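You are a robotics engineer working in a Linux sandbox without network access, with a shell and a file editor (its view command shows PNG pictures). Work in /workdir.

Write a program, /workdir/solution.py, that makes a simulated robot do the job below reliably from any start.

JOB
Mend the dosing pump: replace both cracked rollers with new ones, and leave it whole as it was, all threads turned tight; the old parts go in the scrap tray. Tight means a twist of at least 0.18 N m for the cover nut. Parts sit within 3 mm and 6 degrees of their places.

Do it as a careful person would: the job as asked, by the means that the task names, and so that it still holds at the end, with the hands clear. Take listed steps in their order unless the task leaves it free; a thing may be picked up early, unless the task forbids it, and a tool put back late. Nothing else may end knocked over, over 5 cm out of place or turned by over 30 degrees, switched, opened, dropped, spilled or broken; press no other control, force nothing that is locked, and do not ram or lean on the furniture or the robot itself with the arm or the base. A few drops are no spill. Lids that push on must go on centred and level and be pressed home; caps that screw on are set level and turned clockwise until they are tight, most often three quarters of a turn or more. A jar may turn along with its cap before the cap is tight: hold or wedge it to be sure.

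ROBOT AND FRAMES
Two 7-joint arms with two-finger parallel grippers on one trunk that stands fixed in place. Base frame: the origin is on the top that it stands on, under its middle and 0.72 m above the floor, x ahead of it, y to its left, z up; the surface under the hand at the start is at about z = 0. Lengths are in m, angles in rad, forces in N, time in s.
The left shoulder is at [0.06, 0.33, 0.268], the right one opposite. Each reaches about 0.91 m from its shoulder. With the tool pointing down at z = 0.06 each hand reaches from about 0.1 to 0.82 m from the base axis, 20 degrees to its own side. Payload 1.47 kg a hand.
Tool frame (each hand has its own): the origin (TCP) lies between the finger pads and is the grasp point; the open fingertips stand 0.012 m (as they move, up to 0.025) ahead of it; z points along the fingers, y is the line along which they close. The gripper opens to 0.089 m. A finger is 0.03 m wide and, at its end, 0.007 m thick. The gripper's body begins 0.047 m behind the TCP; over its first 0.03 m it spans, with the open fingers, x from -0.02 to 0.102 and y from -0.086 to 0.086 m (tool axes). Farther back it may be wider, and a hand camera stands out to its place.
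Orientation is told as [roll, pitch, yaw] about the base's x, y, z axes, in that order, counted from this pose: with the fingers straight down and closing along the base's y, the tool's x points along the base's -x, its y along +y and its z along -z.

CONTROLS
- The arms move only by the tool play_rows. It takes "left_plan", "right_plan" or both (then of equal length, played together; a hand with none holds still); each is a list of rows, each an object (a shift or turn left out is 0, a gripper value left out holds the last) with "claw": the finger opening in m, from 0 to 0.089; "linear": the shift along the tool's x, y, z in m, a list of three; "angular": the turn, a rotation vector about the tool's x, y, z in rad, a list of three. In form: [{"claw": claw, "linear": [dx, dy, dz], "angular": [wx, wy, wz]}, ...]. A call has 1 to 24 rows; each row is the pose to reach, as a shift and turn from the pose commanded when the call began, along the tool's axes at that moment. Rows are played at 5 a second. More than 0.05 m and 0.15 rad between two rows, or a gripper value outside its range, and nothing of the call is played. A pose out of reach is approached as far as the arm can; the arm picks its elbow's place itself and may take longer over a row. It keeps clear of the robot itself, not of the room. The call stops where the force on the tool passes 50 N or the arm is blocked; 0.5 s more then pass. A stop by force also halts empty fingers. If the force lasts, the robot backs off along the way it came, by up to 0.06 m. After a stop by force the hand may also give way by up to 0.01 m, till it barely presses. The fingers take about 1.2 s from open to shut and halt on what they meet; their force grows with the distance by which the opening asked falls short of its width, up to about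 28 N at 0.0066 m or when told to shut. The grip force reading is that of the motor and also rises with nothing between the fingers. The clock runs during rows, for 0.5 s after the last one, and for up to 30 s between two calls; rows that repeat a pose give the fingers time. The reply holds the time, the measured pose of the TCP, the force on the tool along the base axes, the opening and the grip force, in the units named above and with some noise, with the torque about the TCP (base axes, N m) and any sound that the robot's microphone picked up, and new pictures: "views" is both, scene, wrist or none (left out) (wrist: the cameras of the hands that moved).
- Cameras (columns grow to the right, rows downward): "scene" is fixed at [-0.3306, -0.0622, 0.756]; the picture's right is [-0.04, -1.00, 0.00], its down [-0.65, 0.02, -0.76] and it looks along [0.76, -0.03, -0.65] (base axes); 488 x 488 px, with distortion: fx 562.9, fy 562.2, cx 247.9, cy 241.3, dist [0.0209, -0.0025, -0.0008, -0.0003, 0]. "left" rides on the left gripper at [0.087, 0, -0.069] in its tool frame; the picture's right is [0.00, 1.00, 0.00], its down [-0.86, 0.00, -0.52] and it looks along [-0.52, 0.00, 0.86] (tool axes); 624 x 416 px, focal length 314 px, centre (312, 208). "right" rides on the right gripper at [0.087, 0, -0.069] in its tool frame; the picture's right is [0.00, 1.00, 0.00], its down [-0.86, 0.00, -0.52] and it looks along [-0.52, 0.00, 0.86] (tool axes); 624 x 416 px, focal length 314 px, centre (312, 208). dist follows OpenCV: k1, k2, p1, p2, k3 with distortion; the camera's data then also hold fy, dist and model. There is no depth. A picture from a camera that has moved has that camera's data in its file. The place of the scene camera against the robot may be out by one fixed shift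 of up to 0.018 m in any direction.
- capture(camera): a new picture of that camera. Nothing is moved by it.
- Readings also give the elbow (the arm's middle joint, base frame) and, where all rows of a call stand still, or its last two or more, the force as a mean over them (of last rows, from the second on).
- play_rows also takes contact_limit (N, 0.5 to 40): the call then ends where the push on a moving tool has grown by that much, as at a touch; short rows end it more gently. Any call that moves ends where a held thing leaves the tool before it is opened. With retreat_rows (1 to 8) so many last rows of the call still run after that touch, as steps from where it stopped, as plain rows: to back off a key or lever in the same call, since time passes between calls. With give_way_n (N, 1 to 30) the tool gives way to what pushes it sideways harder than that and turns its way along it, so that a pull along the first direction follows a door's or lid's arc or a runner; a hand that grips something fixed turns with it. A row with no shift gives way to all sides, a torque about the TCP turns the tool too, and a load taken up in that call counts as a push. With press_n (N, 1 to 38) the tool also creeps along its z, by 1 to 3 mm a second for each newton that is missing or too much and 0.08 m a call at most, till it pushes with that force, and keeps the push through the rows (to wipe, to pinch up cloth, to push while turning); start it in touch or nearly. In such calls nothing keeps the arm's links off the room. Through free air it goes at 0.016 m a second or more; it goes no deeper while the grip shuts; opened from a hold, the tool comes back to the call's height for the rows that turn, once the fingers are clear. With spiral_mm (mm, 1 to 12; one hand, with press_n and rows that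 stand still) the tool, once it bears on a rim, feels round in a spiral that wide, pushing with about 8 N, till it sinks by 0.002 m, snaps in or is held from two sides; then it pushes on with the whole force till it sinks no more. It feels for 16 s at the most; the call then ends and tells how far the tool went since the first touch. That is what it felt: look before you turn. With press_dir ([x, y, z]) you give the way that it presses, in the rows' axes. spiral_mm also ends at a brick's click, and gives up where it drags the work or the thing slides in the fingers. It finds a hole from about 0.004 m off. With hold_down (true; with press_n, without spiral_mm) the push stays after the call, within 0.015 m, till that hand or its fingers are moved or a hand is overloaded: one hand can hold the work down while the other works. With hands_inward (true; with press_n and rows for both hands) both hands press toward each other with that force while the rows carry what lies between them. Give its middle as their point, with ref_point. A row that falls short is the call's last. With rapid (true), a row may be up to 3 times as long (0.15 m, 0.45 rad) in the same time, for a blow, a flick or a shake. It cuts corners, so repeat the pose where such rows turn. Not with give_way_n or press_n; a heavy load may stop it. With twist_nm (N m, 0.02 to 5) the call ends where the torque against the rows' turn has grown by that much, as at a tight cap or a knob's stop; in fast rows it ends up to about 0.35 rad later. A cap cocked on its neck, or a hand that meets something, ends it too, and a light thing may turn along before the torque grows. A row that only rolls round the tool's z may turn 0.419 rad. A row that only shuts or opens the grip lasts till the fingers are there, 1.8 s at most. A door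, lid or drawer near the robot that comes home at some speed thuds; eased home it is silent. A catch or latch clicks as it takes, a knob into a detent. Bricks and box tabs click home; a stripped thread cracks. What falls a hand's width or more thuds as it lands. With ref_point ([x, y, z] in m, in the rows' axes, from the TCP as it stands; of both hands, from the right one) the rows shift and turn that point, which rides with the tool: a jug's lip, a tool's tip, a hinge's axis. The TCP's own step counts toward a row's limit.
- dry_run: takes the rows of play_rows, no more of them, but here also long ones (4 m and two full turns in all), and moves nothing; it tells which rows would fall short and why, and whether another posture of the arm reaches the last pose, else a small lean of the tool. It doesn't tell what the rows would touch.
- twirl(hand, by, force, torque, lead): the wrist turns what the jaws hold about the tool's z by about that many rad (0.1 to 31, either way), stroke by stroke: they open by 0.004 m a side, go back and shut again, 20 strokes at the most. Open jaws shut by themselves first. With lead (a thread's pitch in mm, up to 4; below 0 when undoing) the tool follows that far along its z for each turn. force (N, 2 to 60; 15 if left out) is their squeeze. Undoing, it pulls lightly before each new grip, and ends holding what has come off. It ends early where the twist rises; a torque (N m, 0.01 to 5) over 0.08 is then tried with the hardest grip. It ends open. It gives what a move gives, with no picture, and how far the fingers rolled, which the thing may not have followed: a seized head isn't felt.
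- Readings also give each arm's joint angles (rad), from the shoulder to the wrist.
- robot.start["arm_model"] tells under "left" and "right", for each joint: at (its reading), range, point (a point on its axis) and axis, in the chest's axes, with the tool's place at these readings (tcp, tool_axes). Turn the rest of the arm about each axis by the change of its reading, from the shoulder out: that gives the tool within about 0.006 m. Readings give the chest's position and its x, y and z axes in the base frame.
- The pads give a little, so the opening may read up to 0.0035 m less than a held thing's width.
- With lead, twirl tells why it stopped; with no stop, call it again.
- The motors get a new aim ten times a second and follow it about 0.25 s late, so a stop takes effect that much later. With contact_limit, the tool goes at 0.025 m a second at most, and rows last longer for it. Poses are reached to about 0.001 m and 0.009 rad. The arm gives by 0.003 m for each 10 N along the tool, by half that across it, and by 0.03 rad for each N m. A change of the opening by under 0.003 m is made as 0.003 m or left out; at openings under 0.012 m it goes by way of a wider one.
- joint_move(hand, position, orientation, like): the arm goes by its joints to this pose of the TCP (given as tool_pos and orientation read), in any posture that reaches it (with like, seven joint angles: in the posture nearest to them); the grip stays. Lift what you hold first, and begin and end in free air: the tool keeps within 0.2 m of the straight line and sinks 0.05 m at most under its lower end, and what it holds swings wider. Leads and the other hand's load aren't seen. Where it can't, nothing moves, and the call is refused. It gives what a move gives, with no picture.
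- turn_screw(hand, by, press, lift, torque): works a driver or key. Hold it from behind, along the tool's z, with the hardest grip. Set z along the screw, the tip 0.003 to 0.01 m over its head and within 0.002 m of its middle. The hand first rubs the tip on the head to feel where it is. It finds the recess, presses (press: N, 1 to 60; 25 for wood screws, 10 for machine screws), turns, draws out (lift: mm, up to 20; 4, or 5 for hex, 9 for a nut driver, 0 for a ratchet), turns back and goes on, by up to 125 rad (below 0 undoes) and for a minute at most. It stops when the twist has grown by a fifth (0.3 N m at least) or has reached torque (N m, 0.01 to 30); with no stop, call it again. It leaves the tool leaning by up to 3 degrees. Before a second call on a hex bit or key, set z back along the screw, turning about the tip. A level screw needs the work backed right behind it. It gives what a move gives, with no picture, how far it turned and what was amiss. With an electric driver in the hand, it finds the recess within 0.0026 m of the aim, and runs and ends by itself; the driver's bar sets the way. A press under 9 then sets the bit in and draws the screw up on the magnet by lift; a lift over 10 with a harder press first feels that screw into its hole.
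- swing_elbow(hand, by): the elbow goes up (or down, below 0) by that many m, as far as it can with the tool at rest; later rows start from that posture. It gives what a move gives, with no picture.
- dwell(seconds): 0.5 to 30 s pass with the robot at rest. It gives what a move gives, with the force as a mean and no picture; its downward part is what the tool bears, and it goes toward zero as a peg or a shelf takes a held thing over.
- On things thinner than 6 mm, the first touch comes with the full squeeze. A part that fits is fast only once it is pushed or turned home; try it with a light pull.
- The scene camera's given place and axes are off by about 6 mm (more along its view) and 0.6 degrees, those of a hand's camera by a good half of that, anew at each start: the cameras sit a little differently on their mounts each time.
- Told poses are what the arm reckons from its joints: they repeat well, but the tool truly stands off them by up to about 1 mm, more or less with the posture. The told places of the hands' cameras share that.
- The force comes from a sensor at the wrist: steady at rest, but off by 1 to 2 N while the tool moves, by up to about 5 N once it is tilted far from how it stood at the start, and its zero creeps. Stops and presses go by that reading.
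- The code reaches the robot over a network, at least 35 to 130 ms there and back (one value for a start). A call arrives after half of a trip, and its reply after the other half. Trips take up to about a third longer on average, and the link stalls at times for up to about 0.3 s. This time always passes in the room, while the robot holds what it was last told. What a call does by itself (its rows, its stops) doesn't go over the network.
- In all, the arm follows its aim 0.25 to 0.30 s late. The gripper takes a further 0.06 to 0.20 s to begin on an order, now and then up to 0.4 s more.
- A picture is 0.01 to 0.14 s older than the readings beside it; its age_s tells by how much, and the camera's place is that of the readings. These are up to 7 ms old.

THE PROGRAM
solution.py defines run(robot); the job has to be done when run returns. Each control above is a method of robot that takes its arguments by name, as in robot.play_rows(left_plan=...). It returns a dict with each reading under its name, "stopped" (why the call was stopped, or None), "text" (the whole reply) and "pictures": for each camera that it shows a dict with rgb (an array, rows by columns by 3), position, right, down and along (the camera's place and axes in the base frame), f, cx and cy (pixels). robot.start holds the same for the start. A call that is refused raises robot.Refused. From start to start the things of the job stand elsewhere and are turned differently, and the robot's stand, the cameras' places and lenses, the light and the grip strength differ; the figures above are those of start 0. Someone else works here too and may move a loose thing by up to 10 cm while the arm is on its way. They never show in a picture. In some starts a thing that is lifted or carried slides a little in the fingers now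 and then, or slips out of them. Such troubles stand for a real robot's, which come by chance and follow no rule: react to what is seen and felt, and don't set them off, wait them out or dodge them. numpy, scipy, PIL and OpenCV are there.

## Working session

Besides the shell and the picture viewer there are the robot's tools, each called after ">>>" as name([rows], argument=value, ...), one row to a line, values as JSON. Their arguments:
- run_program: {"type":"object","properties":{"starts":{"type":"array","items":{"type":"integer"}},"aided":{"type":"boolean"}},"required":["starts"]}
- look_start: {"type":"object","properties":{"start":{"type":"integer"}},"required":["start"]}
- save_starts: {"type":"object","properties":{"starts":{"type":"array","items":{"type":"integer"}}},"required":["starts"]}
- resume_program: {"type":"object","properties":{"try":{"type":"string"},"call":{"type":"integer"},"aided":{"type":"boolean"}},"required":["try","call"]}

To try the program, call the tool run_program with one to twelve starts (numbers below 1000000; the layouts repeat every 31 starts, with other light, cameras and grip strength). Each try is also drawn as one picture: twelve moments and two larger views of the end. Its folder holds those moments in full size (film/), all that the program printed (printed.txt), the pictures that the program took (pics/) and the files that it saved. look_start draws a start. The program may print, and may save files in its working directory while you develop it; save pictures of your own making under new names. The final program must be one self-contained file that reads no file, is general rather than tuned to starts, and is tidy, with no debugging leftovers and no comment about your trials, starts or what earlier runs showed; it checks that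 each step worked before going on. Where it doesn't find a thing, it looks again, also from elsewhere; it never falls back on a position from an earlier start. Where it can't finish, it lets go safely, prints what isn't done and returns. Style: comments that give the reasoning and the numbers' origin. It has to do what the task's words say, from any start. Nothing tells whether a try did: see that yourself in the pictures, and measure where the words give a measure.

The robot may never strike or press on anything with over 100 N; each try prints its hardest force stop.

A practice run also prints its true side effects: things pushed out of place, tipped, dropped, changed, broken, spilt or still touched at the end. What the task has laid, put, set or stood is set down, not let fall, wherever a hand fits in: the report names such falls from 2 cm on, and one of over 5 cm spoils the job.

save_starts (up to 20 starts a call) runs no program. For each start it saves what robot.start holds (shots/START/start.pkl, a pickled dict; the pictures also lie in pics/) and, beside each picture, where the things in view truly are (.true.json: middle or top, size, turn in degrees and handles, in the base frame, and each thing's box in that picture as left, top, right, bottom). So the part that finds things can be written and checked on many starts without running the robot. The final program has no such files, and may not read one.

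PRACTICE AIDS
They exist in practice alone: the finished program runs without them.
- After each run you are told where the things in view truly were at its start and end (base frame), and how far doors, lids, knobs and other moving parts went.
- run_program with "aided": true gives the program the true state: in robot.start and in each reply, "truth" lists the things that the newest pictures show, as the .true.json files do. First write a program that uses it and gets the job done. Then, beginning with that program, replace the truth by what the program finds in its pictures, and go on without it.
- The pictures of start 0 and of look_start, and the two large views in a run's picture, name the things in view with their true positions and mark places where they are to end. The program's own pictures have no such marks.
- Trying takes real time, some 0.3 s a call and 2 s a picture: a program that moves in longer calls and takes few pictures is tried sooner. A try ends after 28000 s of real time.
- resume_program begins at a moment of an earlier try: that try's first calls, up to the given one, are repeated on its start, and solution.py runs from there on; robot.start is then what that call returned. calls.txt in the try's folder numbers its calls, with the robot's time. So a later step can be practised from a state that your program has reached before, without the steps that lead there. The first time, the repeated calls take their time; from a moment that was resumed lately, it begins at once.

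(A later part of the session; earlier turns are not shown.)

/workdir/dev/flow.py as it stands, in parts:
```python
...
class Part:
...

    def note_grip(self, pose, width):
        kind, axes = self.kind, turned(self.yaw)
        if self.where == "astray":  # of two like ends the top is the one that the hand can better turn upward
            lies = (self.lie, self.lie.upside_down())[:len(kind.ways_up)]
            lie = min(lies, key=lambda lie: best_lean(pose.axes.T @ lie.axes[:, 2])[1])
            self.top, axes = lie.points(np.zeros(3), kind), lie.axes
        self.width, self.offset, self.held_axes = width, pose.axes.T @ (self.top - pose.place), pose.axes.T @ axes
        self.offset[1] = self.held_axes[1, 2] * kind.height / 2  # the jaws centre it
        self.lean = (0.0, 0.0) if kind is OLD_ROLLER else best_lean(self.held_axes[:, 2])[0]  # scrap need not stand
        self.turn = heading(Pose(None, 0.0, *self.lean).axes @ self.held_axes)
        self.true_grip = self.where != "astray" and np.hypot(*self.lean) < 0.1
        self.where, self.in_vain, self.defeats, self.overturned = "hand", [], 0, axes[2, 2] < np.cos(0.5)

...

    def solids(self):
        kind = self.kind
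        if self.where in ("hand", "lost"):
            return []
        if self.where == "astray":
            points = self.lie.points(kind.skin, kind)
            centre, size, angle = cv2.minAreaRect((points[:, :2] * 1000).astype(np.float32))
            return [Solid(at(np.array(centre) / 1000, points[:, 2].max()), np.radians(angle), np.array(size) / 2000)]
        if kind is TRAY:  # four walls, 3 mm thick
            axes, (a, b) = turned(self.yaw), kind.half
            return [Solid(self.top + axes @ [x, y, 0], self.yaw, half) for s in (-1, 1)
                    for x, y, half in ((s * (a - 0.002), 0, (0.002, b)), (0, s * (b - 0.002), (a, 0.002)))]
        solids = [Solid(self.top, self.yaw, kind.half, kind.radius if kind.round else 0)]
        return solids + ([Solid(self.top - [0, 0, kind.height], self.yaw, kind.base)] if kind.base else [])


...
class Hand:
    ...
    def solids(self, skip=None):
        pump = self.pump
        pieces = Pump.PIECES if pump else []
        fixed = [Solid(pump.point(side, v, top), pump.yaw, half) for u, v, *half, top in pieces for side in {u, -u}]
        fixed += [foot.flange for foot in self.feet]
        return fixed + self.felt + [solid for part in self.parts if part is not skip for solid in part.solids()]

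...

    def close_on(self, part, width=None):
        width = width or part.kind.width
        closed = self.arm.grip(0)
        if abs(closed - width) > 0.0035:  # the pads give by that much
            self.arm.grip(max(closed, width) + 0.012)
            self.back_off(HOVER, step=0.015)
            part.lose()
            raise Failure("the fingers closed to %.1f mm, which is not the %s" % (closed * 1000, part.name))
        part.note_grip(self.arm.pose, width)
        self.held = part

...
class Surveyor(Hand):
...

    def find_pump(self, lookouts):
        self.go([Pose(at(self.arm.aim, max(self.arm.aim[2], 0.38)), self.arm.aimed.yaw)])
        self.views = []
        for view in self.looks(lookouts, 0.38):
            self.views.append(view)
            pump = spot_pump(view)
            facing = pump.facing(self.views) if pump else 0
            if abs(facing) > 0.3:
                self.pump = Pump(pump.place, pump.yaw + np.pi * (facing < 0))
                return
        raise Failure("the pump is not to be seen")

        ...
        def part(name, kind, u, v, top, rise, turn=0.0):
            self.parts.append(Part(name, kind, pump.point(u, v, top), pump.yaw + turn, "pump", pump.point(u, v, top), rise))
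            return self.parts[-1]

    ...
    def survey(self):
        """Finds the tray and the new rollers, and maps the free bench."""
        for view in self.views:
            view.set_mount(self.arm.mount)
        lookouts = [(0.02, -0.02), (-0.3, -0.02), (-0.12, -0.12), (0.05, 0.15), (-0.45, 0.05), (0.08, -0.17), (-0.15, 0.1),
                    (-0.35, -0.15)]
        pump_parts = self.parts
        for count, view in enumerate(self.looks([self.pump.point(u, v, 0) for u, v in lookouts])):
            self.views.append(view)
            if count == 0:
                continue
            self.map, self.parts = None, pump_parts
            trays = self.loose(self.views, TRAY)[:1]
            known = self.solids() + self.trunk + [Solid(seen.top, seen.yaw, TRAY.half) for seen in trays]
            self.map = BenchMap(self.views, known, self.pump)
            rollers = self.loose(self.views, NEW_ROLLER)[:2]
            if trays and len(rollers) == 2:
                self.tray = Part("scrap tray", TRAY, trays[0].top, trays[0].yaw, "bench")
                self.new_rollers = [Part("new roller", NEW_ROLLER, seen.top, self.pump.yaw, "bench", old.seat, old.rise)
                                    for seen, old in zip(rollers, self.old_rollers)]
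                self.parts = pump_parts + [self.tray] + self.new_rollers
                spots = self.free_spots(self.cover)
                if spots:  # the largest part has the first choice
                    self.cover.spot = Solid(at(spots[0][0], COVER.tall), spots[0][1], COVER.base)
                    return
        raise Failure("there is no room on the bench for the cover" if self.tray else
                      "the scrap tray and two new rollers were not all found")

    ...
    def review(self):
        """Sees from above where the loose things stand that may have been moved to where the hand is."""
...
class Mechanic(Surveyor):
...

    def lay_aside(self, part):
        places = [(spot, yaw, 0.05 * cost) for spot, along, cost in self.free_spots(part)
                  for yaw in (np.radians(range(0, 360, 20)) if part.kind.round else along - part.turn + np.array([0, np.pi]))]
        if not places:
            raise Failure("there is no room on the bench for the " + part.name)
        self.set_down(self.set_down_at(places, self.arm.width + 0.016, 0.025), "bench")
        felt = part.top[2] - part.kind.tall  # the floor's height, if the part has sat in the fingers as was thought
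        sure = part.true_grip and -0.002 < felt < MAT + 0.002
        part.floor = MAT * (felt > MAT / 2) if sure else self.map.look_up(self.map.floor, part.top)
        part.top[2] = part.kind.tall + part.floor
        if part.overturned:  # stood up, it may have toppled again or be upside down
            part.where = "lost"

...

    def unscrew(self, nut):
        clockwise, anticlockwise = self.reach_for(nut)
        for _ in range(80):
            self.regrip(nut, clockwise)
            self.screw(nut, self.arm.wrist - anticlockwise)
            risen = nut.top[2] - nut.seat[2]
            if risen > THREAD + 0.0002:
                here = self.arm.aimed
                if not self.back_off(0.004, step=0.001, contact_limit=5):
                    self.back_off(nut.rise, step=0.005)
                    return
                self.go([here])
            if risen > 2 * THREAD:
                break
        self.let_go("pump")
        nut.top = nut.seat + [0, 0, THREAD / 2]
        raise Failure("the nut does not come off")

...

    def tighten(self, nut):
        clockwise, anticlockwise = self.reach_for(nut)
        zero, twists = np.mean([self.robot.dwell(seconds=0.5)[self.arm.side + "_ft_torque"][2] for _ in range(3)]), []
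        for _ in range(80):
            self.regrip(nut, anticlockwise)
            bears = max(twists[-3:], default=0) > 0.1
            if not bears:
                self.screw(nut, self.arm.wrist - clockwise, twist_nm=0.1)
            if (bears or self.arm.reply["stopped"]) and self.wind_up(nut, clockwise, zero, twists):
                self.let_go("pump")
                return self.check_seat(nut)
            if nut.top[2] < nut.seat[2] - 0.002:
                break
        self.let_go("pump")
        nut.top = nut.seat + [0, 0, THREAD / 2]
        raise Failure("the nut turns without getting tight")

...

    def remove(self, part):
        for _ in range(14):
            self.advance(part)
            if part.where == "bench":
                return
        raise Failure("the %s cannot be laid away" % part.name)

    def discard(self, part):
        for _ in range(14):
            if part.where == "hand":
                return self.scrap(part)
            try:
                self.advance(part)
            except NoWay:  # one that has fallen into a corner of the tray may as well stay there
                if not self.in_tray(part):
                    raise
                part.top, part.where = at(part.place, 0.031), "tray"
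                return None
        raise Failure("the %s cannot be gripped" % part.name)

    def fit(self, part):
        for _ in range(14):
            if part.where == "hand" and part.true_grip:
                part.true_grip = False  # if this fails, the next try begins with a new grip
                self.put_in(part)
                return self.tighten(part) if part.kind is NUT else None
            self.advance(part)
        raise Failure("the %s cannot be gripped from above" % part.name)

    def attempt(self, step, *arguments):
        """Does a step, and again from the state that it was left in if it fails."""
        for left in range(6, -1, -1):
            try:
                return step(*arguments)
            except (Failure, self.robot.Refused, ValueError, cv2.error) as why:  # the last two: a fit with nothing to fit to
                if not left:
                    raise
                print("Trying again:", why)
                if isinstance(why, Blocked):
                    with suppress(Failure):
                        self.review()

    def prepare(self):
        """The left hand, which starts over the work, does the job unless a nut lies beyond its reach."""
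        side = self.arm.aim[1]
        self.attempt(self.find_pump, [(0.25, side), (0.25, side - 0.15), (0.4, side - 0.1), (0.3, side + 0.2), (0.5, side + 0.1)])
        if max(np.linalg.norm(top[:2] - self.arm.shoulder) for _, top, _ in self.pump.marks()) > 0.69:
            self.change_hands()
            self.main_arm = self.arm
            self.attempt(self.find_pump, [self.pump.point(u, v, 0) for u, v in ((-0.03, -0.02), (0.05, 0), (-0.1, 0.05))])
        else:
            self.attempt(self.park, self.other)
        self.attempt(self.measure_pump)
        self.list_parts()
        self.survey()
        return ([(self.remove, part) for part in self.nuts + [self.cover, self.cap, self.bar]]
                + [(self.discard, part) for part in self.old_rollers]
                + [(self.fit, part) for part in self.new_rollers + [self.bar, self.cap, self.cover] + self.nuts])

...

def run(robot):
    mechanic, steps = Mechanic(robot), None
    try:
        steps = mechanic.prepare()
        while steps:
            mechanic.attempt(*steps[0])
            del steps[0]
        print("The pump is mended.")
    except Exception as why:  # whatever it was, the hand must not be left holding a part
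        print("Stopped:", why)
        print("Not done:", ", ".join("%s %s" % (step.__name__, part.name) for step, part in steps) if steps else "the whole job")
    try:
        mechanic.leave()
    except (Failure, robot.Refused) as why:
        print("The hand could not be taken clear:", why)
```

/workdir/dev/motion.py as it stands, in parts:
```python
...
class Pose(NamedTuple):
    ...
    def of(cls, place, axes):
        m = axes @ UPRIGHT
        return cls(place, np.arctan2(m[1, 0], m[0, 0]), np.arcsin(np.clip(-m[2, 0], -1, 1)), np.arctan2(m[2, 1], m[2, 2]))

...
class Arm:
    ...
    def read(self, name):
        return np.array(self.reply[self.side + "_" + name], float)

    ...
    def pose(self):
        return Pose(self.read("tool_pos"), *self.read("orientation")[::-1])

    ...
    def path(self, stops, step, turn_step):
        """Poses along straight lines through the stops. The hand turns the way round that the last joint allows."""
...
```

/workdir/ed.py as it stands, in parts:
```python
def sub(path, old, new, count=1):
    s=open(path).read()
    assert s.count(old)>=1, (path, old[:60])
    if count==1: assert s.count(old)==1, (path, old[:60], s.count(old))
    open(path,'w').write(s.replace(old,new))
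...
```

```bash
cd /workdir; sed -n 560,875p dev/flow.py
```

```text
            self.views.append(view)
            if count == 0:
                continue
            self.map, self.parts = None, pump_parts
            trays = self.loose(self.views, TRAY)[:1]
            known = self.solids() + self.trunk + [Solid(seen.top, seen.yaw, TRAY.half) for seen in trays]
            self.map = BenchMap(self.views, known, self.pump)
            rollers = self.loose(self.views, NEW_ROLLER)[:2]
            if trays and len(rollers) == 2:
                self.tray = Part("scrap tray", TRAY, trays[0].top, trays[0].yaw, "bench")
                self.new_rollers = [Part("new roller", NEW_ROLLER, seen.top, self.pump.yaw, "bench", old.seat, old.rise)
                                    for seen, old in zip(rollers, self.old_rollers)]
                self.parts = pump_parts + [self.tray] + self.new_rollers
                spots = self.free_spots(self.cover)
                if spots:  # the largest part has the first choice
                    self.cover.spot = Solid(at(spots[0][0], COVER.tall), spots[0][1], COVER.base)
                    return
        raise Failure("there is no room on the bench for the cover" if self.tray else
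                      "the scrap tray and two new rollers were not all found")

    def free_spots(self, part):
        """(place, heading, cost) on the bare bench with room for a part and the fingers; roomy and near to the pump first."""
        kind, bench = part.kind, self.map
        kept = [other.spot for other in self.parts if other is not part and other.spot and other.where == "pump"]
        things = self.solids(part) + kept + [Solid(self.tray.top, self.tray.yaw, TRAY.half)]
        gaps = np.min([solid.beside(bench.cells) for solid in things] + [-bench.in_unknown], axis=0)
        trunk = np.min([solid.beside(bench.cells) for solid in self.trunk], axis=0)
        # An arm folds to 0.2 m and, lifting, stretches to 0.69 m; the bench ends 0.37 m before the pump.
        strain = np.max([np.abs(np.linalg.norm(bench.cells[..., :2] - arm.shoulder, axis=2) - 0.445)
                         for arm in (self.arm, self.main_arm)], axis=0)
        handy = (strain < 0.215) & (trunk > 0.09) & (np.abs(self.pump.local(bench.cells)[..., 1]) < 0.26)
        cramped = np.maximum(0.13 - trunk, 0) + np.maximum(0.15 - bench.cells[..., 0], 0) + np.maximum(strain - 0.16, 0)
        way = np.linalg.norm(bench.cells[..., :2] - self.pump.place, axis=2) + 3 * cramped
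        yaws, costs = np.radians([0] if kind.round else range(0, 180, 15)), []
        for yaw in yaws:
            foot = Solid(np.zeros(3), yaw, kind.base or kind.half, kind.radius if kind.round else 0)
            gap, room, even_room, from_trunk = (bench.least_under(image, foot)
                                                for image in (gaps, bench.room, bench.even_room, trunk))
            # On the mat's edge a small part would lean; the cover does so by 1.4 degrees only.
            cost = way + (0.2 if kind is COVER else 0.8) * (even_room < 0.012) + 10 * np.maximum(0.045 - gap, 0)
            costs.append(np.where(handy & (gap > 0.012) & (room > 0) & (from_trunk > 0.02), cost, np.inf))
        costs, spots = np.dstack(costs), []
        for _ in range(20):
            cell = np.unravel_index(np.argmin(costs), costs.shape)[:2]
            spots += [(bench.cells[cell], yaws[k], costs[cell][k]) for k in np.argsort(costs[cell]) if costs[cell][k] < np.inf]
            costs[np.linalg.norm(bench.cells - bench.cells[cell], axis=2) < 0.035] = np.inf
        return spots

    def recognise(self, part, view):
        """Takes the part's place from the picture, if that shows it standing within the 10 cm that it may be moved, or so."""
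        near = [seen for seen in self.loose([view], part.kind, part) if np.linalg.norm(seen.top - part.top) < 0.13]
        if not near:  # its patch may run into a neighbour's, or a lean spoil some of its outline
            near = [seen for seen in [settle(view, part.kind, part.top, part.yaw)] if seen.share > 0.6]
        if near:
            seen = min(near, key=lambda seen: np.linalg.norm(seen.top - part.top))
            top, yaw = part.top, part.yaw
            if np.linalg.norm(seen.top - top) > 0.008:
                part.floor = None
            part.stand(seen.top, seen.yaw)
            for scrap in self.parts:
                if part is self.tray and scrap.where == "tray":  # it has gone along
                    scrap.top = part.top + turned(part.yaw - yaw) @ (scrap.top - top)
        return bool(near)

    def review(self):
        """Sees from above where the loose things stand that may have been moved to where the hand is."""
        place = self.arm.aim
        near = [part for part in self.parts
                if part.where == "bench" and np.linalg.norm((part.top - place)[:2]) < 0.2 + part.kind.radius]
        for view in self.looks([place + [0.09, 0, 0]] if near else [], 0.3):
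            for part in near:
                self.recognise(part, view)

    def clearance(self, points, part):
        """How far points are from the bench and from the known things other than this part."""
        return np.min([solid.distance(points) for solid in self.solids(part) + self.trunk] + [points[..., 2] - MAT / 2], axis=0)

    def resting(self, part, ray, axes):
        """How a part that is turned this way comes to rest when it is let down along a ray (points, downward)."""
        kind, lie = part.kind, Lie(np.zeros(3), axes)
        sunk = -lie.points(kind.skin, kind)[:, 2].min()
        return Lie(ray[np.argmax(np.append(self.clearance(ray - [0, 0, sunk], part)[:-1], 0) <= 0)], axes)

    def doubt(self, part, place):
        """What speaks against a find, in merit.

        Few things get farther than 15 cm, none lies within another (but for a pin), and the fingers may have been there.
        """
        within = any(solid.distance(place) < 0.002 for solid in self.solids(part) + self.trunk if solid.half.min() > 0.0065)
        return (2 * max(np.linalg.norm(place[:2] - part.top[:2]) - 0.15, 0) + 0.3 * within
                + 0.3 * sum(np.linalg.norm(place - other) < 0.02 for other in part.in_vain))

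    def suspects(self, part, view):
        """Where a picture from above shows something like the part, as (merit, place, ray to it), the likeliest first."""
        kind, examination, found = part.kind, Examination([view], part.kind), []
        twins = [other.place for other in self.parts if other is not part and other.kind is kind and other.solids()]
        pixels = [(view.project(seen.top), ring_merit(kind, seen)) for seen in self.loose([view], kind, part)]
        pixels += [(pixel, 0.0) for pixel in peaks(patches(view, kind, view.place[2] - 0.04), 0.2)[:60]]
        for pixel, least in pixels:
            ray = view.on_plane(pixel, np.arange(0.17, 0.004, -0.001)[:, None])  # nothing rests higher than a perched cover
            place = self.resting(part, ray, np.eye(3)).middle
            if (place[2] < ray[0, 2] and np.linalg.norm(place - view.place) < 0.6
                    and (self.pump.owns(place) or np.linalg.norm(place[:2] - part.top[:2]) < 0.06)
                    and self.map.look_up(self.map.in_clutter, place) < 0.03
                    and all(np.linalg.norm(place[:2] - top[:2]) > 1.2 * kind.radius for top in twins)):
                starts = [self.resting(part, ray, axes) for axes in attitudes(kind)]
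                merit = max(examination.best(starts, 4 if kind.round else 8).merit, least)
                found.append((merit - self.doubt(part, place), place, ray))
        return sorted(found, key=lambda suspect: -suspect[0])

    def examine(self, part, views, ray):
        """How the part lies, by close pictures, if it is somewhere on this ray."""
        kind, examination, free = part.kind, Examination(views, part.kind), self.clearance(ray, part)
        likely = sum(view.at_points(patches(view, kind, 0.17 + kind.radius), ray) for view in views)
        middle = ray[np.argmax(likely - 20 * np.maximum(free - kind.tall, 0) - 9 * (free < 0))]  # not in the air, not in a thing
        starts = [self.resting(part, ray, axes) for axes in attitudes(kind)]
        starts += [examination.nestled(Lie(middle, axes)) for axes in attitudes(kind)]
        if np.linalg.norm(ray - part.seat, axis=1).min() < 0.03:
            starts.append(Lie(part.seat - [0, 0, kind.height / 2], turned(part.seat_yaw)))
        lies = [examination.top_up(examination.best(starts, 8 if kind.round else 12))]
        lies += [Lie(seen.top - [0, 0, kind.height / 2], np.eye(3), ring_merit(kind, seen))
                 for seen in self.loose(views, kind, part) if np.linalg.norm(ray - seen.top, axis=1).min() < 0.02]
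        return max(lies, key=lambda lie: lie.merit)

    def lookouts(self, place):
        """Pictures from over a place, first with the camera over it and then the hand, and from all along the bench."""
        yield from self.looks([place + [0.09, 0, 0], place], 0.3)
        along = ((-0.15, 0), (0.08, 0), (-0.35, 0), (-0.15, -0.17), (-0.15, 0.15), (0.08, 0.18), (0.08, -0.17), (-0.6, 0.05))
        yield from self.looks([self.pump.point(u, v, 0) for u, v in along])

    def search(self, part):
        """Finds a part wherever and however it lies.

        A part in clear sight has a merit of 1.35 or more, one half hidden about 1.1, and look-alikes mostly less than 1.
        So a doubtful find counts only when a few more pictures have shown nothing better.
        """
        part.where, part.floor, tried, far_views, best = "lost", None, [], [], Lie(None, None)
        for count, view in enumerate(self.lookouts(part.top)):
            far_views.append(view)
            fresh = ((place, ray) for merit, place, ray in self.suspects(part, view)
                     if merit > max(best.merit - 0.3, 0.7) and all(np.linalg.norm(place - other) > 0.02 for other in tried))
            for place, ray in islice(fresh, 3):
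                views = self.look_closely(part, place)
                tried += [place] * bool(views)
                if len(views) < 2:
                    views += [far for far in far_views if far.in_sight(place)][-3:] or [view]
                lie = self.examine(part, views, ray)
                merit = lie.merit - self.doubt(part, lie.middle) - 0.6 * (len(views) < 2)  # one picture flatters
                best = max(best, lie._replace(merit=merit), key=lambda lie: lie.merit)
                if best.merit > 1.3:
                    break
            if best.merit > max(1.3 - 0.1 * count, 1.0):
                break
        if best.merit < 0.85:
            raise Failure("the %s is not to be seen" % part.name)
        self.note_lie(part, best)

    @staticmethod
    def note_lie(part, lie):
        """Tells from its lie whether a part is in its seat, stands on the bench or is astray."""
        kind, lowest = part.kind, lie.points(part.kind.skin, part.kind)[:, 2].min()
        # Its height is what the pictures tell least well, but it cannot hover over the bench or be sunk in it.
        if lowest < 0.008:
            lie = lie._replace(middle=lie.middle + [0, 0, np.clip(lowest, 0, MAT + 0.002) - lowest])
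        if kind.round:  # the grips count from a level x axis
            lie = lie._replace(axes=Rot.from_euler("xz", [lie.tilt, heading(lie.axes[:, 2:]) + np.pi / 2]).as_matrix())
        elif lie.axes[:2, 0] @ unit(part.yaw) < 0:
            lie = lie._replace(axes=lie.axes * [-1, -1, 1])
        part.lie, part.where, top = lie, "astray", lie.points(np.zeros(3), kind)
        off = top - part.seat - [0, 0, np.clip(top[2] - part.seat[2], 0, THREAD) * (kind is NUT)]
        askew = 0 if kind.round else abs(np.sin(heading(lie.axes) - part.seat_yaw))
        if lie.tilt < 0.15 and np.linalg.norm(off) < 0.0035 and askew < 0.15:
            part.top, part.yaw, part.where = top - off, part.seat_yaw, "pump"
        elif lie.tilt < 0.12 and lowest < MAT + 0.002 and not part.missed:
            part.stand(at(top, kind.tall + MAT / 2), heading(lie.axes))

    def find_tray(self):
        if not any(self.recognise(self.tray, view) for view in self.lookouts(self.tray.top)):
            raise Failure("the scrap tray is not to be seen")

    def shows(self, part, top, yaw):
        """Whether a new picture shows the part within 4 mm of that place."""
        seen = settle(self.look(), part.kind, top, yaw)
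        return seen.share > 0.4 and np.linalg.norm(seen.top - top) < 0.004


# ---------------------------------------------------------------- the job

class Mechanic(Surveyor):
    """The steps of the job."""

    # -------- taking and laying down

    def seat_poses(self, part, lift=0.0):
        """Grips at a part's seat. The fingers close across the rotor, where the pump has room for them."""
        if part.kind is NUT:
            poses = [self.arm.with_wrist(part.seat, wrist) for wrist in (0, 0.8, -0.8, 1.6, -1.6, 2.3, -2.3)]
        elif part is self.held and not part.kind.round:
            poses = [Pose(part.seat, part.seat_yaw - part.turn + turn) for turn in ((0, np.pi) if part.kind is BAR else (0,))]
        else:
            poses = sorted((Pose(part.seat, part.seat_yaw + turn) for turn in (0, np.pi)),
                           key=lambda pose: abs(self.arm.wrist_for(pose)))
        offset = part.offset if part is self.held else [0, 0, part.kind.hold]
        return [pose.moved_to(part.seat + [0, 0, lift] - pose.axes @ offset) for pose in poses]

    def take_out(self, part):
        """Takes a part that is not screwed on straight up out of the pump."""
        pose = self.approach(self.seat_poses(part), HOVER, part.kind.width + 0.013)
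        self.lower_round(part, pose)
        self.close_on(part)
        if self.back_off(part.rise, step=0.005, contact_limit=25):  # the cap pops at under 10 N
            self.go([pose], step=0.005, contact_limit=5)
            self.let_go("pump")
            raise Failure("the %s does not come off" % part.name)

    def hover_over(self, part):
        """Goes to HOVER short of the best grip on a part that stands on the bench, and returns that grip's pose.

        A round part in a corner is gripped with a lean and little play; any other as it was in the pump.
        """
        kind = part.kind
        if kind.round:
            leans = [(0.0, 0.0)] + [(pitch, shift) for pitch in (-0.35, -0.55, 0.5, 0.9) for shift in (0.0, -0.007, 0.007)]
            choices = [(grip_pose(kind, part.top, yaw, pitch, shift), 0.3 * abs(shift))
                       for yaw in np.radians(range(0, 360, 10)) for pitch, shift in leans]
        else:
            choices = [(grip_pose(kind, part.top, part.yaw + turn), -0.01 * np.cos(turn + part.turn)) for turn in (0, np.pi)]
        return self.open_over(part, choices, kind.width)

    def open_over(self, part, choices, width):
        """Goes to HOVER short of the best of these grips with 9 mm of play for each finger, or else with 4 mm."""
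        try:
            return self.approach(self.ranked(choices, width + 0.018, part), HOVER, width + 0.018)
        except NoWay:
            return self.approach(self.ranked(choices, width + 0.008, part), HOVER, width + 0.008)

    def pick_up(self, part):
        """Takes a part from the bench. It may be moved at any time, so it is looked at from above and between the fingers."""
        for _ in range(6):
            pose = self.hover_over(part)
            top, yaw, view = part.top, part.yaw, self.look()
            if not self.recognise(part, view):
                break
            pose = pose._replace(place=pose.place + part.top - top, yaw=pose.yaw + part.yaw - yaw)
            room = self.room([pose], self.outside(self.arm.width), part)[0][0]
            if np.linalg.norm(part.top - top) < 0.008 and abs(part.yaw - yaw) < 0.2 and room > 0:
                self.go([pose.backed(0.03)], step=0.005, contact_limit=8)
                self.lower_round(part, pose)
                if self.shows(part, part.top, part.yaw):
                    self.close_on(part)
                    # With its foot on the mat's edge a small part leans by up to 20 degrees, and stays so in the fingers.
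                    if part.floor is None and part.kind is not COVER and 0.12 < mat_share(view, part.kind, part.top) < 0.6:
                        part.true_grip = False
                    self.back_off(0.02, step=0.007)
                    return
                self.back_off(HOVER, step=0.015)
        part.lose()

    def lift_out(self, part, pose, width):
        """Grips a part from HOVER short of this pose, and lifts it clear of any pin or stud that it may have caught on.

        It goes straight up or, in a corner, at the slant that leaves the most room.
        """
        self.lower_round(part, pose, 8)  # they may brush past what the part lies against
        self.close_on(part, width)
        slants = [np.zeros(2)] + [slope * unit(np.radians(angle)) for slope in (0.25, 0.5, 0.8) for angle in range(0, 360, 20)]
        ways = [[pose.moved_to(pose.place + rise * at(slant, 1)) for rise in np.linspace(0.008, max(part.rise, HOVER), 5)]
                for slant in slants]
        room = [np.minimum(np.min(self.room(way, self.outside(width))[::2], axis=0), 0.008) for way in ways]
        order = np.argsort(0.004 * np.linalg.norm(slants, axis=1) - np.min(room, axis=1) - np.mean(room, axis=1))
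        way = next((ways[k] for k in order[:12] if self.arm.trial(ways[k])[0]), [pose.backed(HOVER)])
        with suppress(NoWay):  # it is in the hand, however far that has got
            if self.go(way[-1:], step=0.005, contact_limit=15):
                self.lower(pose, 5)
                self.let_go("lost")
                raise Failure("the %s is stuck" % part.name)

    def gather(self, part):
        """Takes a part that lies anyhow."""
        for width, choices in any_grips(part.kind, part.lie):
            with suppress(NoWay):
                return self.lift_out(part, self.open_over(part, choices, width), width)
        raise NoWay("no grip on the %s has room" % part.name)

    def make_room(self, part):
        """Lays the nearest loose part elsewhere, if it stands within the room that a finger needs."""
        outline = np.vstack([solid.corners() for solid in part.solids()])
        gaps = {other: min(solid.beside(outline).min() for solid in other.solids())
                for other in self.parts if other is not part and other is not self.tray and other.where == "bench"}
        if min(gaps.values(), default=1) > 0.03:
            raise NoWay("nothing loose is in the way of the " + part.name)
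        other = min(gaps, key=gaps.get)
        self.pick_up(other)
        self.empty_hand()

    def prise_out(self, part):
        """Takes a part from a tight corner; if neither hand has found room, with fingers that squeeze past what is beside it."""
        kind = part.kind
        play, least = (0.008, 0.001) if part.defeats < 2 else (0.005, -0.0025)
        if part.where == "bench":
            if not all(self.recognise(part, view) for view in self.looks([part.top + [0.09, 0, 0]], 0.3)):
                return part.lose()
            part.lie, part.where = Lie(part.top - [0, 0, kind.height / 2], turned(part.yaw)), "astray"
        foot = min(self.feet, key=lambda foot: foot.beside(part.place))
        away = at(unit(heading((part.place - foot.top)[:, None])), 0)
        for width, choices in any_grips(kind, part.lie):
            poses = self.tight_grips(part, [pose for pose, _ in choices], width, width + play, least)[:6]
            # The robot's own outline of a foot is up to 3 mm wider than ours; the nearest pose that it allows is the best.
            for shift in np.linspace(0, 0.003, 5):
                with suppress(NoWay):
                    pose = self.approach([pose.moved_to(pose.place + shift * away) for pose in poses], HOVER, width + play)
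                    return self.lift_out(part, pose, width)
        raise NoWay("no grip on the %s has room" % part.name)

    def seize(self, part):
        """Takes a part that is neither in its seat nor lost, by the gentlest means that gets at it."""
```

```bash
cd /workdir; cp -r dev dev_056; cat > /tmp/e.py <<'EOF'
from ed import sub
F='dev/flow.py'
sub(F,'''        """Does a step, and again from the state that it was left in if it fails."""
        for left in range(6, -1, -1):
            try:
                return step(*arguments)
            except (Failure, self.robot.Refused, ValueError, cv2.error) as why:  # the last two: a fit with nothing to fit to
                if not left:
                    raise
                print("Trying again:", why)
                if isinstance(why, Blocked):
                    with suppress(Failure):
                        self.review()
''','''        """Does a step, and again from the state that it was left in if it fails."""
        mishaps = (Failure, self.robot.Refused, ValueError, cv2.error)  # the last two: a fit with nothing to fit to
        for left in range(6, -1, -1):
            try:
                return step(*arguments)
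            except mishaps as why:
                if not left:
                    raise
                print("Trying again:", why)
                if isinstance(why, Blocked):
                    with suppress(*mishaps):
                        self.review()
''')
sub(F,'''        pump_parts = self.parts
''','''        pump_parts = [part for part in self.parts if part.where == "pump"]
''')
sub(F,'''        self.survey()
        return''','''        self.attempt(self.survey)
        return''')
sub(F,'''    def note_grip(self, pose, width):
''','''    def note_grip(self, pose, width):
        """Works out how the part sits in fingers that have closed on it at this pose."""
''')
sub(F,'''    def solids(self):
        kind = self.kind
''','''    def solids(self):
        """What of the part a hand has to keep clear of."""
        kind = self.kind
''')
sub(F,'''    def close_on(self, part, width=None):
''','''    def close_on(self, part, width=None):
        """Shuts the fingers, and makes sure by their opening that it is the part they hold."""
''')
sub(F,'''    def find_pump(self, lookouts):
''','''    def find_pump(self, lookouts):
        """Looks down on one place after another until a picture shows the pump and which way it faces."""
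''')
sub(F,'''    def lay_aside(self, part):
''','''    def lay_aside(self, part):
        """Stands the held part on a free spot of the bench."""
''')
sub(F,'''    def unscrew(self, nut):
''','''    def unscrew(self, nut):
        """Turns the nut off stroke by stroke; once it has risen by the thread's length, a light pull tells if it is free."""
''')
sub(F,'''    def tighten(self, nut):
''','''    def tighten(self, nut):
        """Runs the nut down in quick strokes until it bears, and then winds it up against the wrist's torque reading."""
''')
sub(F,'''    def remove(self, part):
''','''    def remove(self, part):
        """Brings a part from its seat, or from wherever it has got to, onto the bench."""
''')
sub(F,'''    def discard(self, part):
''','''    def discard(self, part):
        """Brings an old roller from its pin, or from wherever it has got to, into the scrap tray."""
''')
sub(F,'''    def fit(self, part):
''','''    def fit(self, part):
        """Brings a part into its seat. One that lay askew is first stood on the bench and gripped anew from above."""
''')
sub(F,'''        """The left hand, which starts over the work, does the job unless a nut lies beyond its reach."""
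''','''        """Finds and measures the things, and returns the job's steps in their order.

        The left hand, which starts over the work, does the job unless a nut lies beyond its reach.
        """
''')
sub(F,'''def run(robot):
''','''def run(robot):
    """Does the steps in their order; if one cannot be done, tells what is left. The hand ends empty and clear."""
''')
EOF
python3 - <<'EOF'
import sys; sys.path.insert(0,'/workdir'); exec(open('/tmp/e.py').read())
EOF
./build.sh clean; awk 'length>130' solution.py | wc -l; cat dev/head.py dev/motion.py
```

```text
2164 solution.py
0
"""Mends the dosing pump: strips it, scraps the two cracked rollers, fits new ones and builds it up again.

One hand does the work and the other keeps out of its way. Places come from the working hand's camera,
whose mount is measured on the pump itself; sizes are those of the pump's parts and of the gripper.
Lengths are in m and in the base frame unless said otherwise.
"""
import re
from contextlib import suppress
from itertools import islice, product
from typing import NamedTuple

import cv2
import numpy as np
from scipy.optimize import least_squares
from scipy.spatial.transform import Rotation as Rot


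# ---------------------------------------------------------------- the arms

WRIST_END = 2.8  # the last joint goes to 3.05 rad either way


class Failure(Exception):
    """A step that did not work and that its caller may try again or give up."""


class NoWay(Failure):
    """The arm cannot get to any of the poses asked."""


class Blocked(Failure):
    """The hand has met something where nothing was thought to be."""


def wrap(a):
    return (a + np.pi) % (2 * np.pi) - np.pi


def unit(angle):
    return np.array([np.cos(angle), np.sin(angle)])


def at(xy, z):
    return np.array([xy[0], xy[1], z], float)


UPRIGHT = np.diag([-1.0, 1.0, -1.0])  # the tool's axes at zero roll, pitch and yaw


class Pose(NamedTuple):
    """A place of the TCP with an orientation as the robot tells it."""

    place: np.ndarray
    yaw: float
    pitch: float = 0.0
    roll: float = 0.0

    @classmethod
    def of(cls, place, axes):
        m = axes @ UPRIGHT
        return cls(place, np.arctan2(m[1, 0], m[0, 0]), np.arcsin(np.clip(-m[2, 0], -1, 1)), np.arctan2(m[2, 1], m[2, 2]))

    @property
    def axes(self):
        """The tool's axes, as columns."""
        return Rot.from_euler("xyz", [self.roll, self.pitch, self.yaw]).as_matrix() @ UPRIGHT

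    def moved_to(self, place):
        return self._replace(place=place)

    def at_height(self, z):
        return self.moved_to(at(self.place, z))

    def backed(self, distance):
        return self.moved_to(self.place - distance * self.axes[:, 2])


class Arm:
    """One arm, moved by absolute poses."""

    def __init__(self, robot, side):
        self.robot, self.side = robot, side
        self.sign = 1 if side == "left" else -1
        self.shoulder = np.array(robot.start["arm_model"][side]["point"][0][:2], float)
        self.reply = robot.start
        self.gains, self.mount = None, np.zeros(6)  # of its camera: white balance and the error of its told pose
        self.heard = ""
        self.unreached = []  # poses that it has fallen short of, whatever a dry run had said
        self.forget_aim()

    def read(self, name):
        return np.array(self.reply[self.side + "_" + name], float)

    @property
    def pose(self):
        return Pose(self.read("tool_pos"), *self.read("orientation")[::-1])

    @property
    def aimed(self):
        """The commanded pose, from which rows count."""
        return Pose.of(self.aim, self.aim_axes)

    @property
    def width(self):
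        return float(self.read("grip_width"))

    @property
    def joints(self):
        return self.read("joint angles")

    @property
    def wrist(self):
        """The last joint's angle, mirrored for the right arm; it grows with the yaw."""
        return self.sign * float(self.joints[6])

    @property
    def flipped(self):
        """Whether the shoulder or the wrist is half round from its usual posture, which no rows undo."""
        joints = self.joints
        return abs(joints[2]) > 2 or (abs(joints[4]) > 1.6 and joints[5] < 0)

    def forget_aim(self):
        """No reply tells the commanded pose; after a stop it is the measured one."""
        self.aim, self.aim_axes, self.samples = self.pose.place, self.pose.axes, 1

    def bearing(self, p):
        return np.arctan2(p[1] - self.shoulder[1], p[0] - self.shoulder[0])

    def wrist_for(self, pose):
        """The last joint's angle (mirrored for the right arm) in this pose, with the elbow up."""
        return wrap(pose.yaw - self.bearing(pose.place) - np.pi)

    def with_wrist(self, place, wrist):
        """The upright pose at a place that has the last joint at this angle."""
        return Pose(place, wrap(self.bearing(place) + np.pi + wrist))

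    def within_reach(self, pose, spare=0.0):
        """The pose, drawn toward the shoulder if the arm would have to be stretched for it.

        By the arm's model, upper arm and forearm span 0.65 m from a height of 0.268 m,
        and the wrist lies 0.25 m behind the TCP and 0.076 m to the shoulder's side of it.
        """
        wrist = pose.backed(0.25).place
        most = 0.076 + np.sqrt(max(0.635 ** 2 - (wrist[2] - 0.268) ** 2, 0))
        excess = max(np.linalg.norm(wrist[:2] - self.shoulder) - most + spare, 0)
        return pose.moved_to(pose.place - at(unit(self.bearing(pose.place)) * excess, 0))

    def posture_for(self, pose):
        """The sixth joint's angle (where it passes zero, the wrist may flip) and the elbow's x and y, with the elbow up.

        By the arm's model the upper arm is 0.298 m long and the forearm 0.351 m, 0.222 rad off its own axis.
        """
        wrist, fingers = pose.backed(0.25).place, pose.axes[:, 2]
        outward = unit(self.bearing(wrist))
        lean = np.arctan2(fingers[:2] @ outward, -fingers[2])
        out = np.linalg.norm(wrist[:2] - self.shoulder) - 0.076 * np.cos(lean)
        up = wrist[2] - 0.076 * np.sin(lean) - 0.268
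        span, slope = np.hypot(out, up), np.arctan2(up, out)
        upper, fore = (np.arccos(np.clip((a ** 2 + span ** 2 - b ** 2) / (2 * a * span), -1, 1))
                       for a, b in ((0.298, 0.351), (0.351, 0.298)))
        return np.pi / 2 - 0.222 - fore + slope - lean, *(self.shoulder + 0.298 * np.cos(slope + upper) * outward)

    def raise_elbow(self):
        if self.joints[5] > 0.2:  # a swing would flip a wrist that is straight
            with suppress(self.robot.Refused):
                self.reply = self.robot.swing_elbow(hand=self.side, by=0.15)
                self.forget_aim()

    def mend_posture(self, drift=0.7):
        """Over many moves the elbow drifts sideways and down; up, it is clear of the room and the wrist keeps its range."""
        # The elbow is stretched at 0.4 rad, and beyond that it bends the wrong way. Flipping back needs free air.
        if self.joints[3] < 0.45 or (self.flipped and (self.aim[2] > 0.28 or not drift)):
            with suppress(self.robot.Refused):  # the posture then stays, and each move is tried dry before it is made
                self.repose(self.within_reach(Pose(at(self.aim, 0.43), 0.0), 0.03).place)
        elif abs(self.joints[2]) > drift:
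            self.raise_elbow()

    def repose(self, place, flipped=False):
        """Goes to a place by the joints, elbow up and wrist in mid-range.

        With the first and third joints half round (flipped), the hand is the same but the shoulder bulges the other way.
        """
        bearing = float(self.bearing(place))
        first = -self.sign * bearing
        like = [min(first + np.pi, 3.0), 0.3, -3.0] if flipped else [first, 0.0, 0.0]
        self.reply = self.robot.joint_move(hand=self.side, position=place.tolist(), like=like + [1.7, 0.0, 1.7, 0.0],
                                           orientation=[0.0, 0.0, wrap(bearing + np.pi)])
        self.forget_aim()

    def rows_to(self, poses):
        """Rows for these poses; turns of more than half a round stay continuous."""
        rows, before = [], np.zeros(3)
        for pose in poses:
            turn = Rot.from_matrix(self.aim_axes.T @ pose.axes).as_rotvec()
            size = np.linalg.norm(turn)
            if size > 1e-6:
                turn = min((turn * (1 + k * 2 * np.pi / size) for k in (0, -1, 1)),
                           key=lambda t: np.linalg.norm(t - before))
            before = turn
            rows.append({"linear": (self.aim_axes.T @ (pose.place - self.aim)).tolist(), "angular": turn.tolist()})
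        return rows

    def path(self, stops, step, turn_step):
        """Poses along straight lines through the stops. The hand turns the way round that the last joint allows."""
        here, angles = self.aim, np.array(self.aimed[1:])
        wrist = self.wrist + wrap(self.wrist_for(self.aimed) - self.wrist)
        poses = []
        for stop in stops:
            change = self.wrist_for(stop) - wrist
            if abs(wrap(change)) < 0.3:  # near the joint's end a small turn must not become a whole round
                change = wrap(change)
            yaw = angles[0] + change + wrap(self.bearing(stop.place) - self.bearing(here))
            shift, turn = stop.place - here, np.array([yaw, stop.pitch, stop.roll]) - angles
            angle = np.hypot(abs(turn[0]) + abs(turn[2]), turn[1])  # at a large pitch, yaw and roll add up
            count = int(max(1, np.ceil(np.linalg.norm(shift) / step), np.ceil(angle / turn_step)))
            poses += [Pose(here + shift * k / count, *(angles + turn * k / count)) for k in range(1, count + 1)]
            here, angles, wrist = stop.place, angles + turn, wrist + change
        return poses

    def short_rows(self, rows):
        """The numbers (from 1) of the rows that the arm could not follow; nothing moves."""
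        try:
            text = self.robot.dry_run(**{self.side + "_plan": rows})["text"]
        except self.robot.Refused:
            return [1]
        listed = re.search(r"fall short: rows? ([^(]*)", text)
        return [int(n) for n in re.findall(r"\d+", listed.group(1))] if listed else []

    def trial(self, stops):
        """Whether the arm could follow these stops from where it is, and whether it would get to the last."""
        for step in (0.05, 0.1, 0.2, 0.5):  # as finely as the 24 rows of a call allow
            poses = self.path(stops, step, 5 * step)
            if len(poses) <= 24:
                break
        short = self.short_rows(self.rows_to(poses))
        return not short, len(poses) not in short

    def setbacks(self, pose):
        """How often the arm has fallen short over or under this pose; with the same turn of the hand it counts twice."""
        return sum(1 + (abs(wrap(pose.yaw - other.yaw)) < 0.3) for other in self.unreached
                   if np.linalg.norm((pose.place - other.place)[:2]) < 0.012)

    def send(self, rows, **options):
        self.reply = self.robot.play_rows(**{self.side + "_plan": rows}, **options)
        self.heard += " ".join(re.findall(r"heard:.*", self.reply["text"]))
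        return self.reply["stopped"]

    def play(self, poses, **options):
        """One call. Returns why it stopped, or None."""
        self.send(self.rows_to(poses), **options)
        short = "out of reach" in self.reply["text"]
        if self.reply["stopped"] or short or "press_n" in options:
            self.forget_aim()
        else:
            # Each pose is missed by a new 0.4 mm or so: the mean miss is the error of our own aim.
            self.aim, self.aim_axes = poses[-1].place, poses[-1].axes
            self.samples = min(self.samples + 1, 5)
            self.aim = self.aim + (self.pose.place - self.aim) / self.samples
            miss = Rot.from_matrix(self.pose.axes @ self.aim_axes.T).as_rotvec()
            self.aim_axes = Rot.from_rotvec(miss / self.samples).as_matrix() @ self.aim_axes
        if short:
            self.unreached.append(poses[-1])
            raise NoWay("the %s arm cannot get to %s" % (self.side, np.round(poses[-1].place, 3)))
        return self.reply["stopped"]

    def follow(self, stops, step=0.035, **options):
        poses = self.path(stops, step, 0.14)
        for k in range(0, len(poses), 24):
            stopped = self.play(poses[k:k + 24], **options)
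            if stopped:
                return stopped
        return None

    def grip(self, width):
        """Sets the opening with the hand at rest."""
        self.send([{"claw": float(np.clip(width, 0, 0.089))}])
        return self.width

    def press(self, force, rows, **options):
        """Pushes along the fingers with that force for so many rows."""
        self.send([{}] * rows, press_n=force, **options)
        self.forget_aim()

    @staticmethod
    def roll_rows(angle, lead, step):
        angles = np.linspace(0, angle, max(1, int(np.ceil(abs(angle) / step))) + 1)[1:].tolist()
        return [{"angular": [0, 0, a], "linear": [0, 0, lead * a / (2 * np.pi)]} for a in angles]

    def roll(self, angle, lead=0.0, **options):
        """Turns clockwise about the fingers' axis and follows a thread of that lead. Returns the angle made."""
        rows, wrist = self.roll_rows(angle, lead, 0.41), self.wrist
        if self.send(rows, **options) or "out of reach" in self.reply["text"]:
            self.forget_aim()
            return wrist - self.wrist
        self.aim = self.aim + self.aim_axes @ rows[-1]["linear"]
        self.aim_axes = self.aim_axes @ Rot.from_rotvec(rows[-1]["angular"]).as_matrix()
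        return angle

    def free_roll(self, way):
        """How far the hand could roll from here, clockwise for way 1, before the wrist ends or the robot is in the way."""
        angle = way * max(WRIST_END + way * self.wrist, 0.01)
        rows = self.roll_rows(angle, 0.0, 0.25)
        short = self.short_rows(rows)
        return angle * max(min(short) - 2, 0) / len(rows) if short else angle
```

```bash
cd /workdir; python3 - <<'EOF'
from ed import sub
sub('dev/flow.py','''    except (Failure, robot.Refused) as why:
        print("The hand could not be taken clear:", why)''','''    except Exception as why:
        print("The hand could not be taken clear:", why)''')
EOF
./build.sh clean; cp solution.py /tmp/final_a.py; grep -n "truth\|open(\|debug\|log(" solution.py | head
```

```text
2164 solution.py
458:        smooth = self.open & (cv2.dilate(np.hypot(*np.gradient(np.log(light))), disc(1)) < 0.03)
602:    light = np.log(blurred(view.sample(view.light, pixel), 0.8) + 10)
672:    light = np.log(view.light + 10)  # its lit side is a fifth brighter than the bench, at the least
673:    return view.mask("white") * np.clip(6 * (light - np.log(view.background(view.light) + 10)), 0, 1)
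684:    """Ways that a part may lie, close enough together for a fit to get from one of them to the truth."""
801:            light = np.log(view.light + 10)
```

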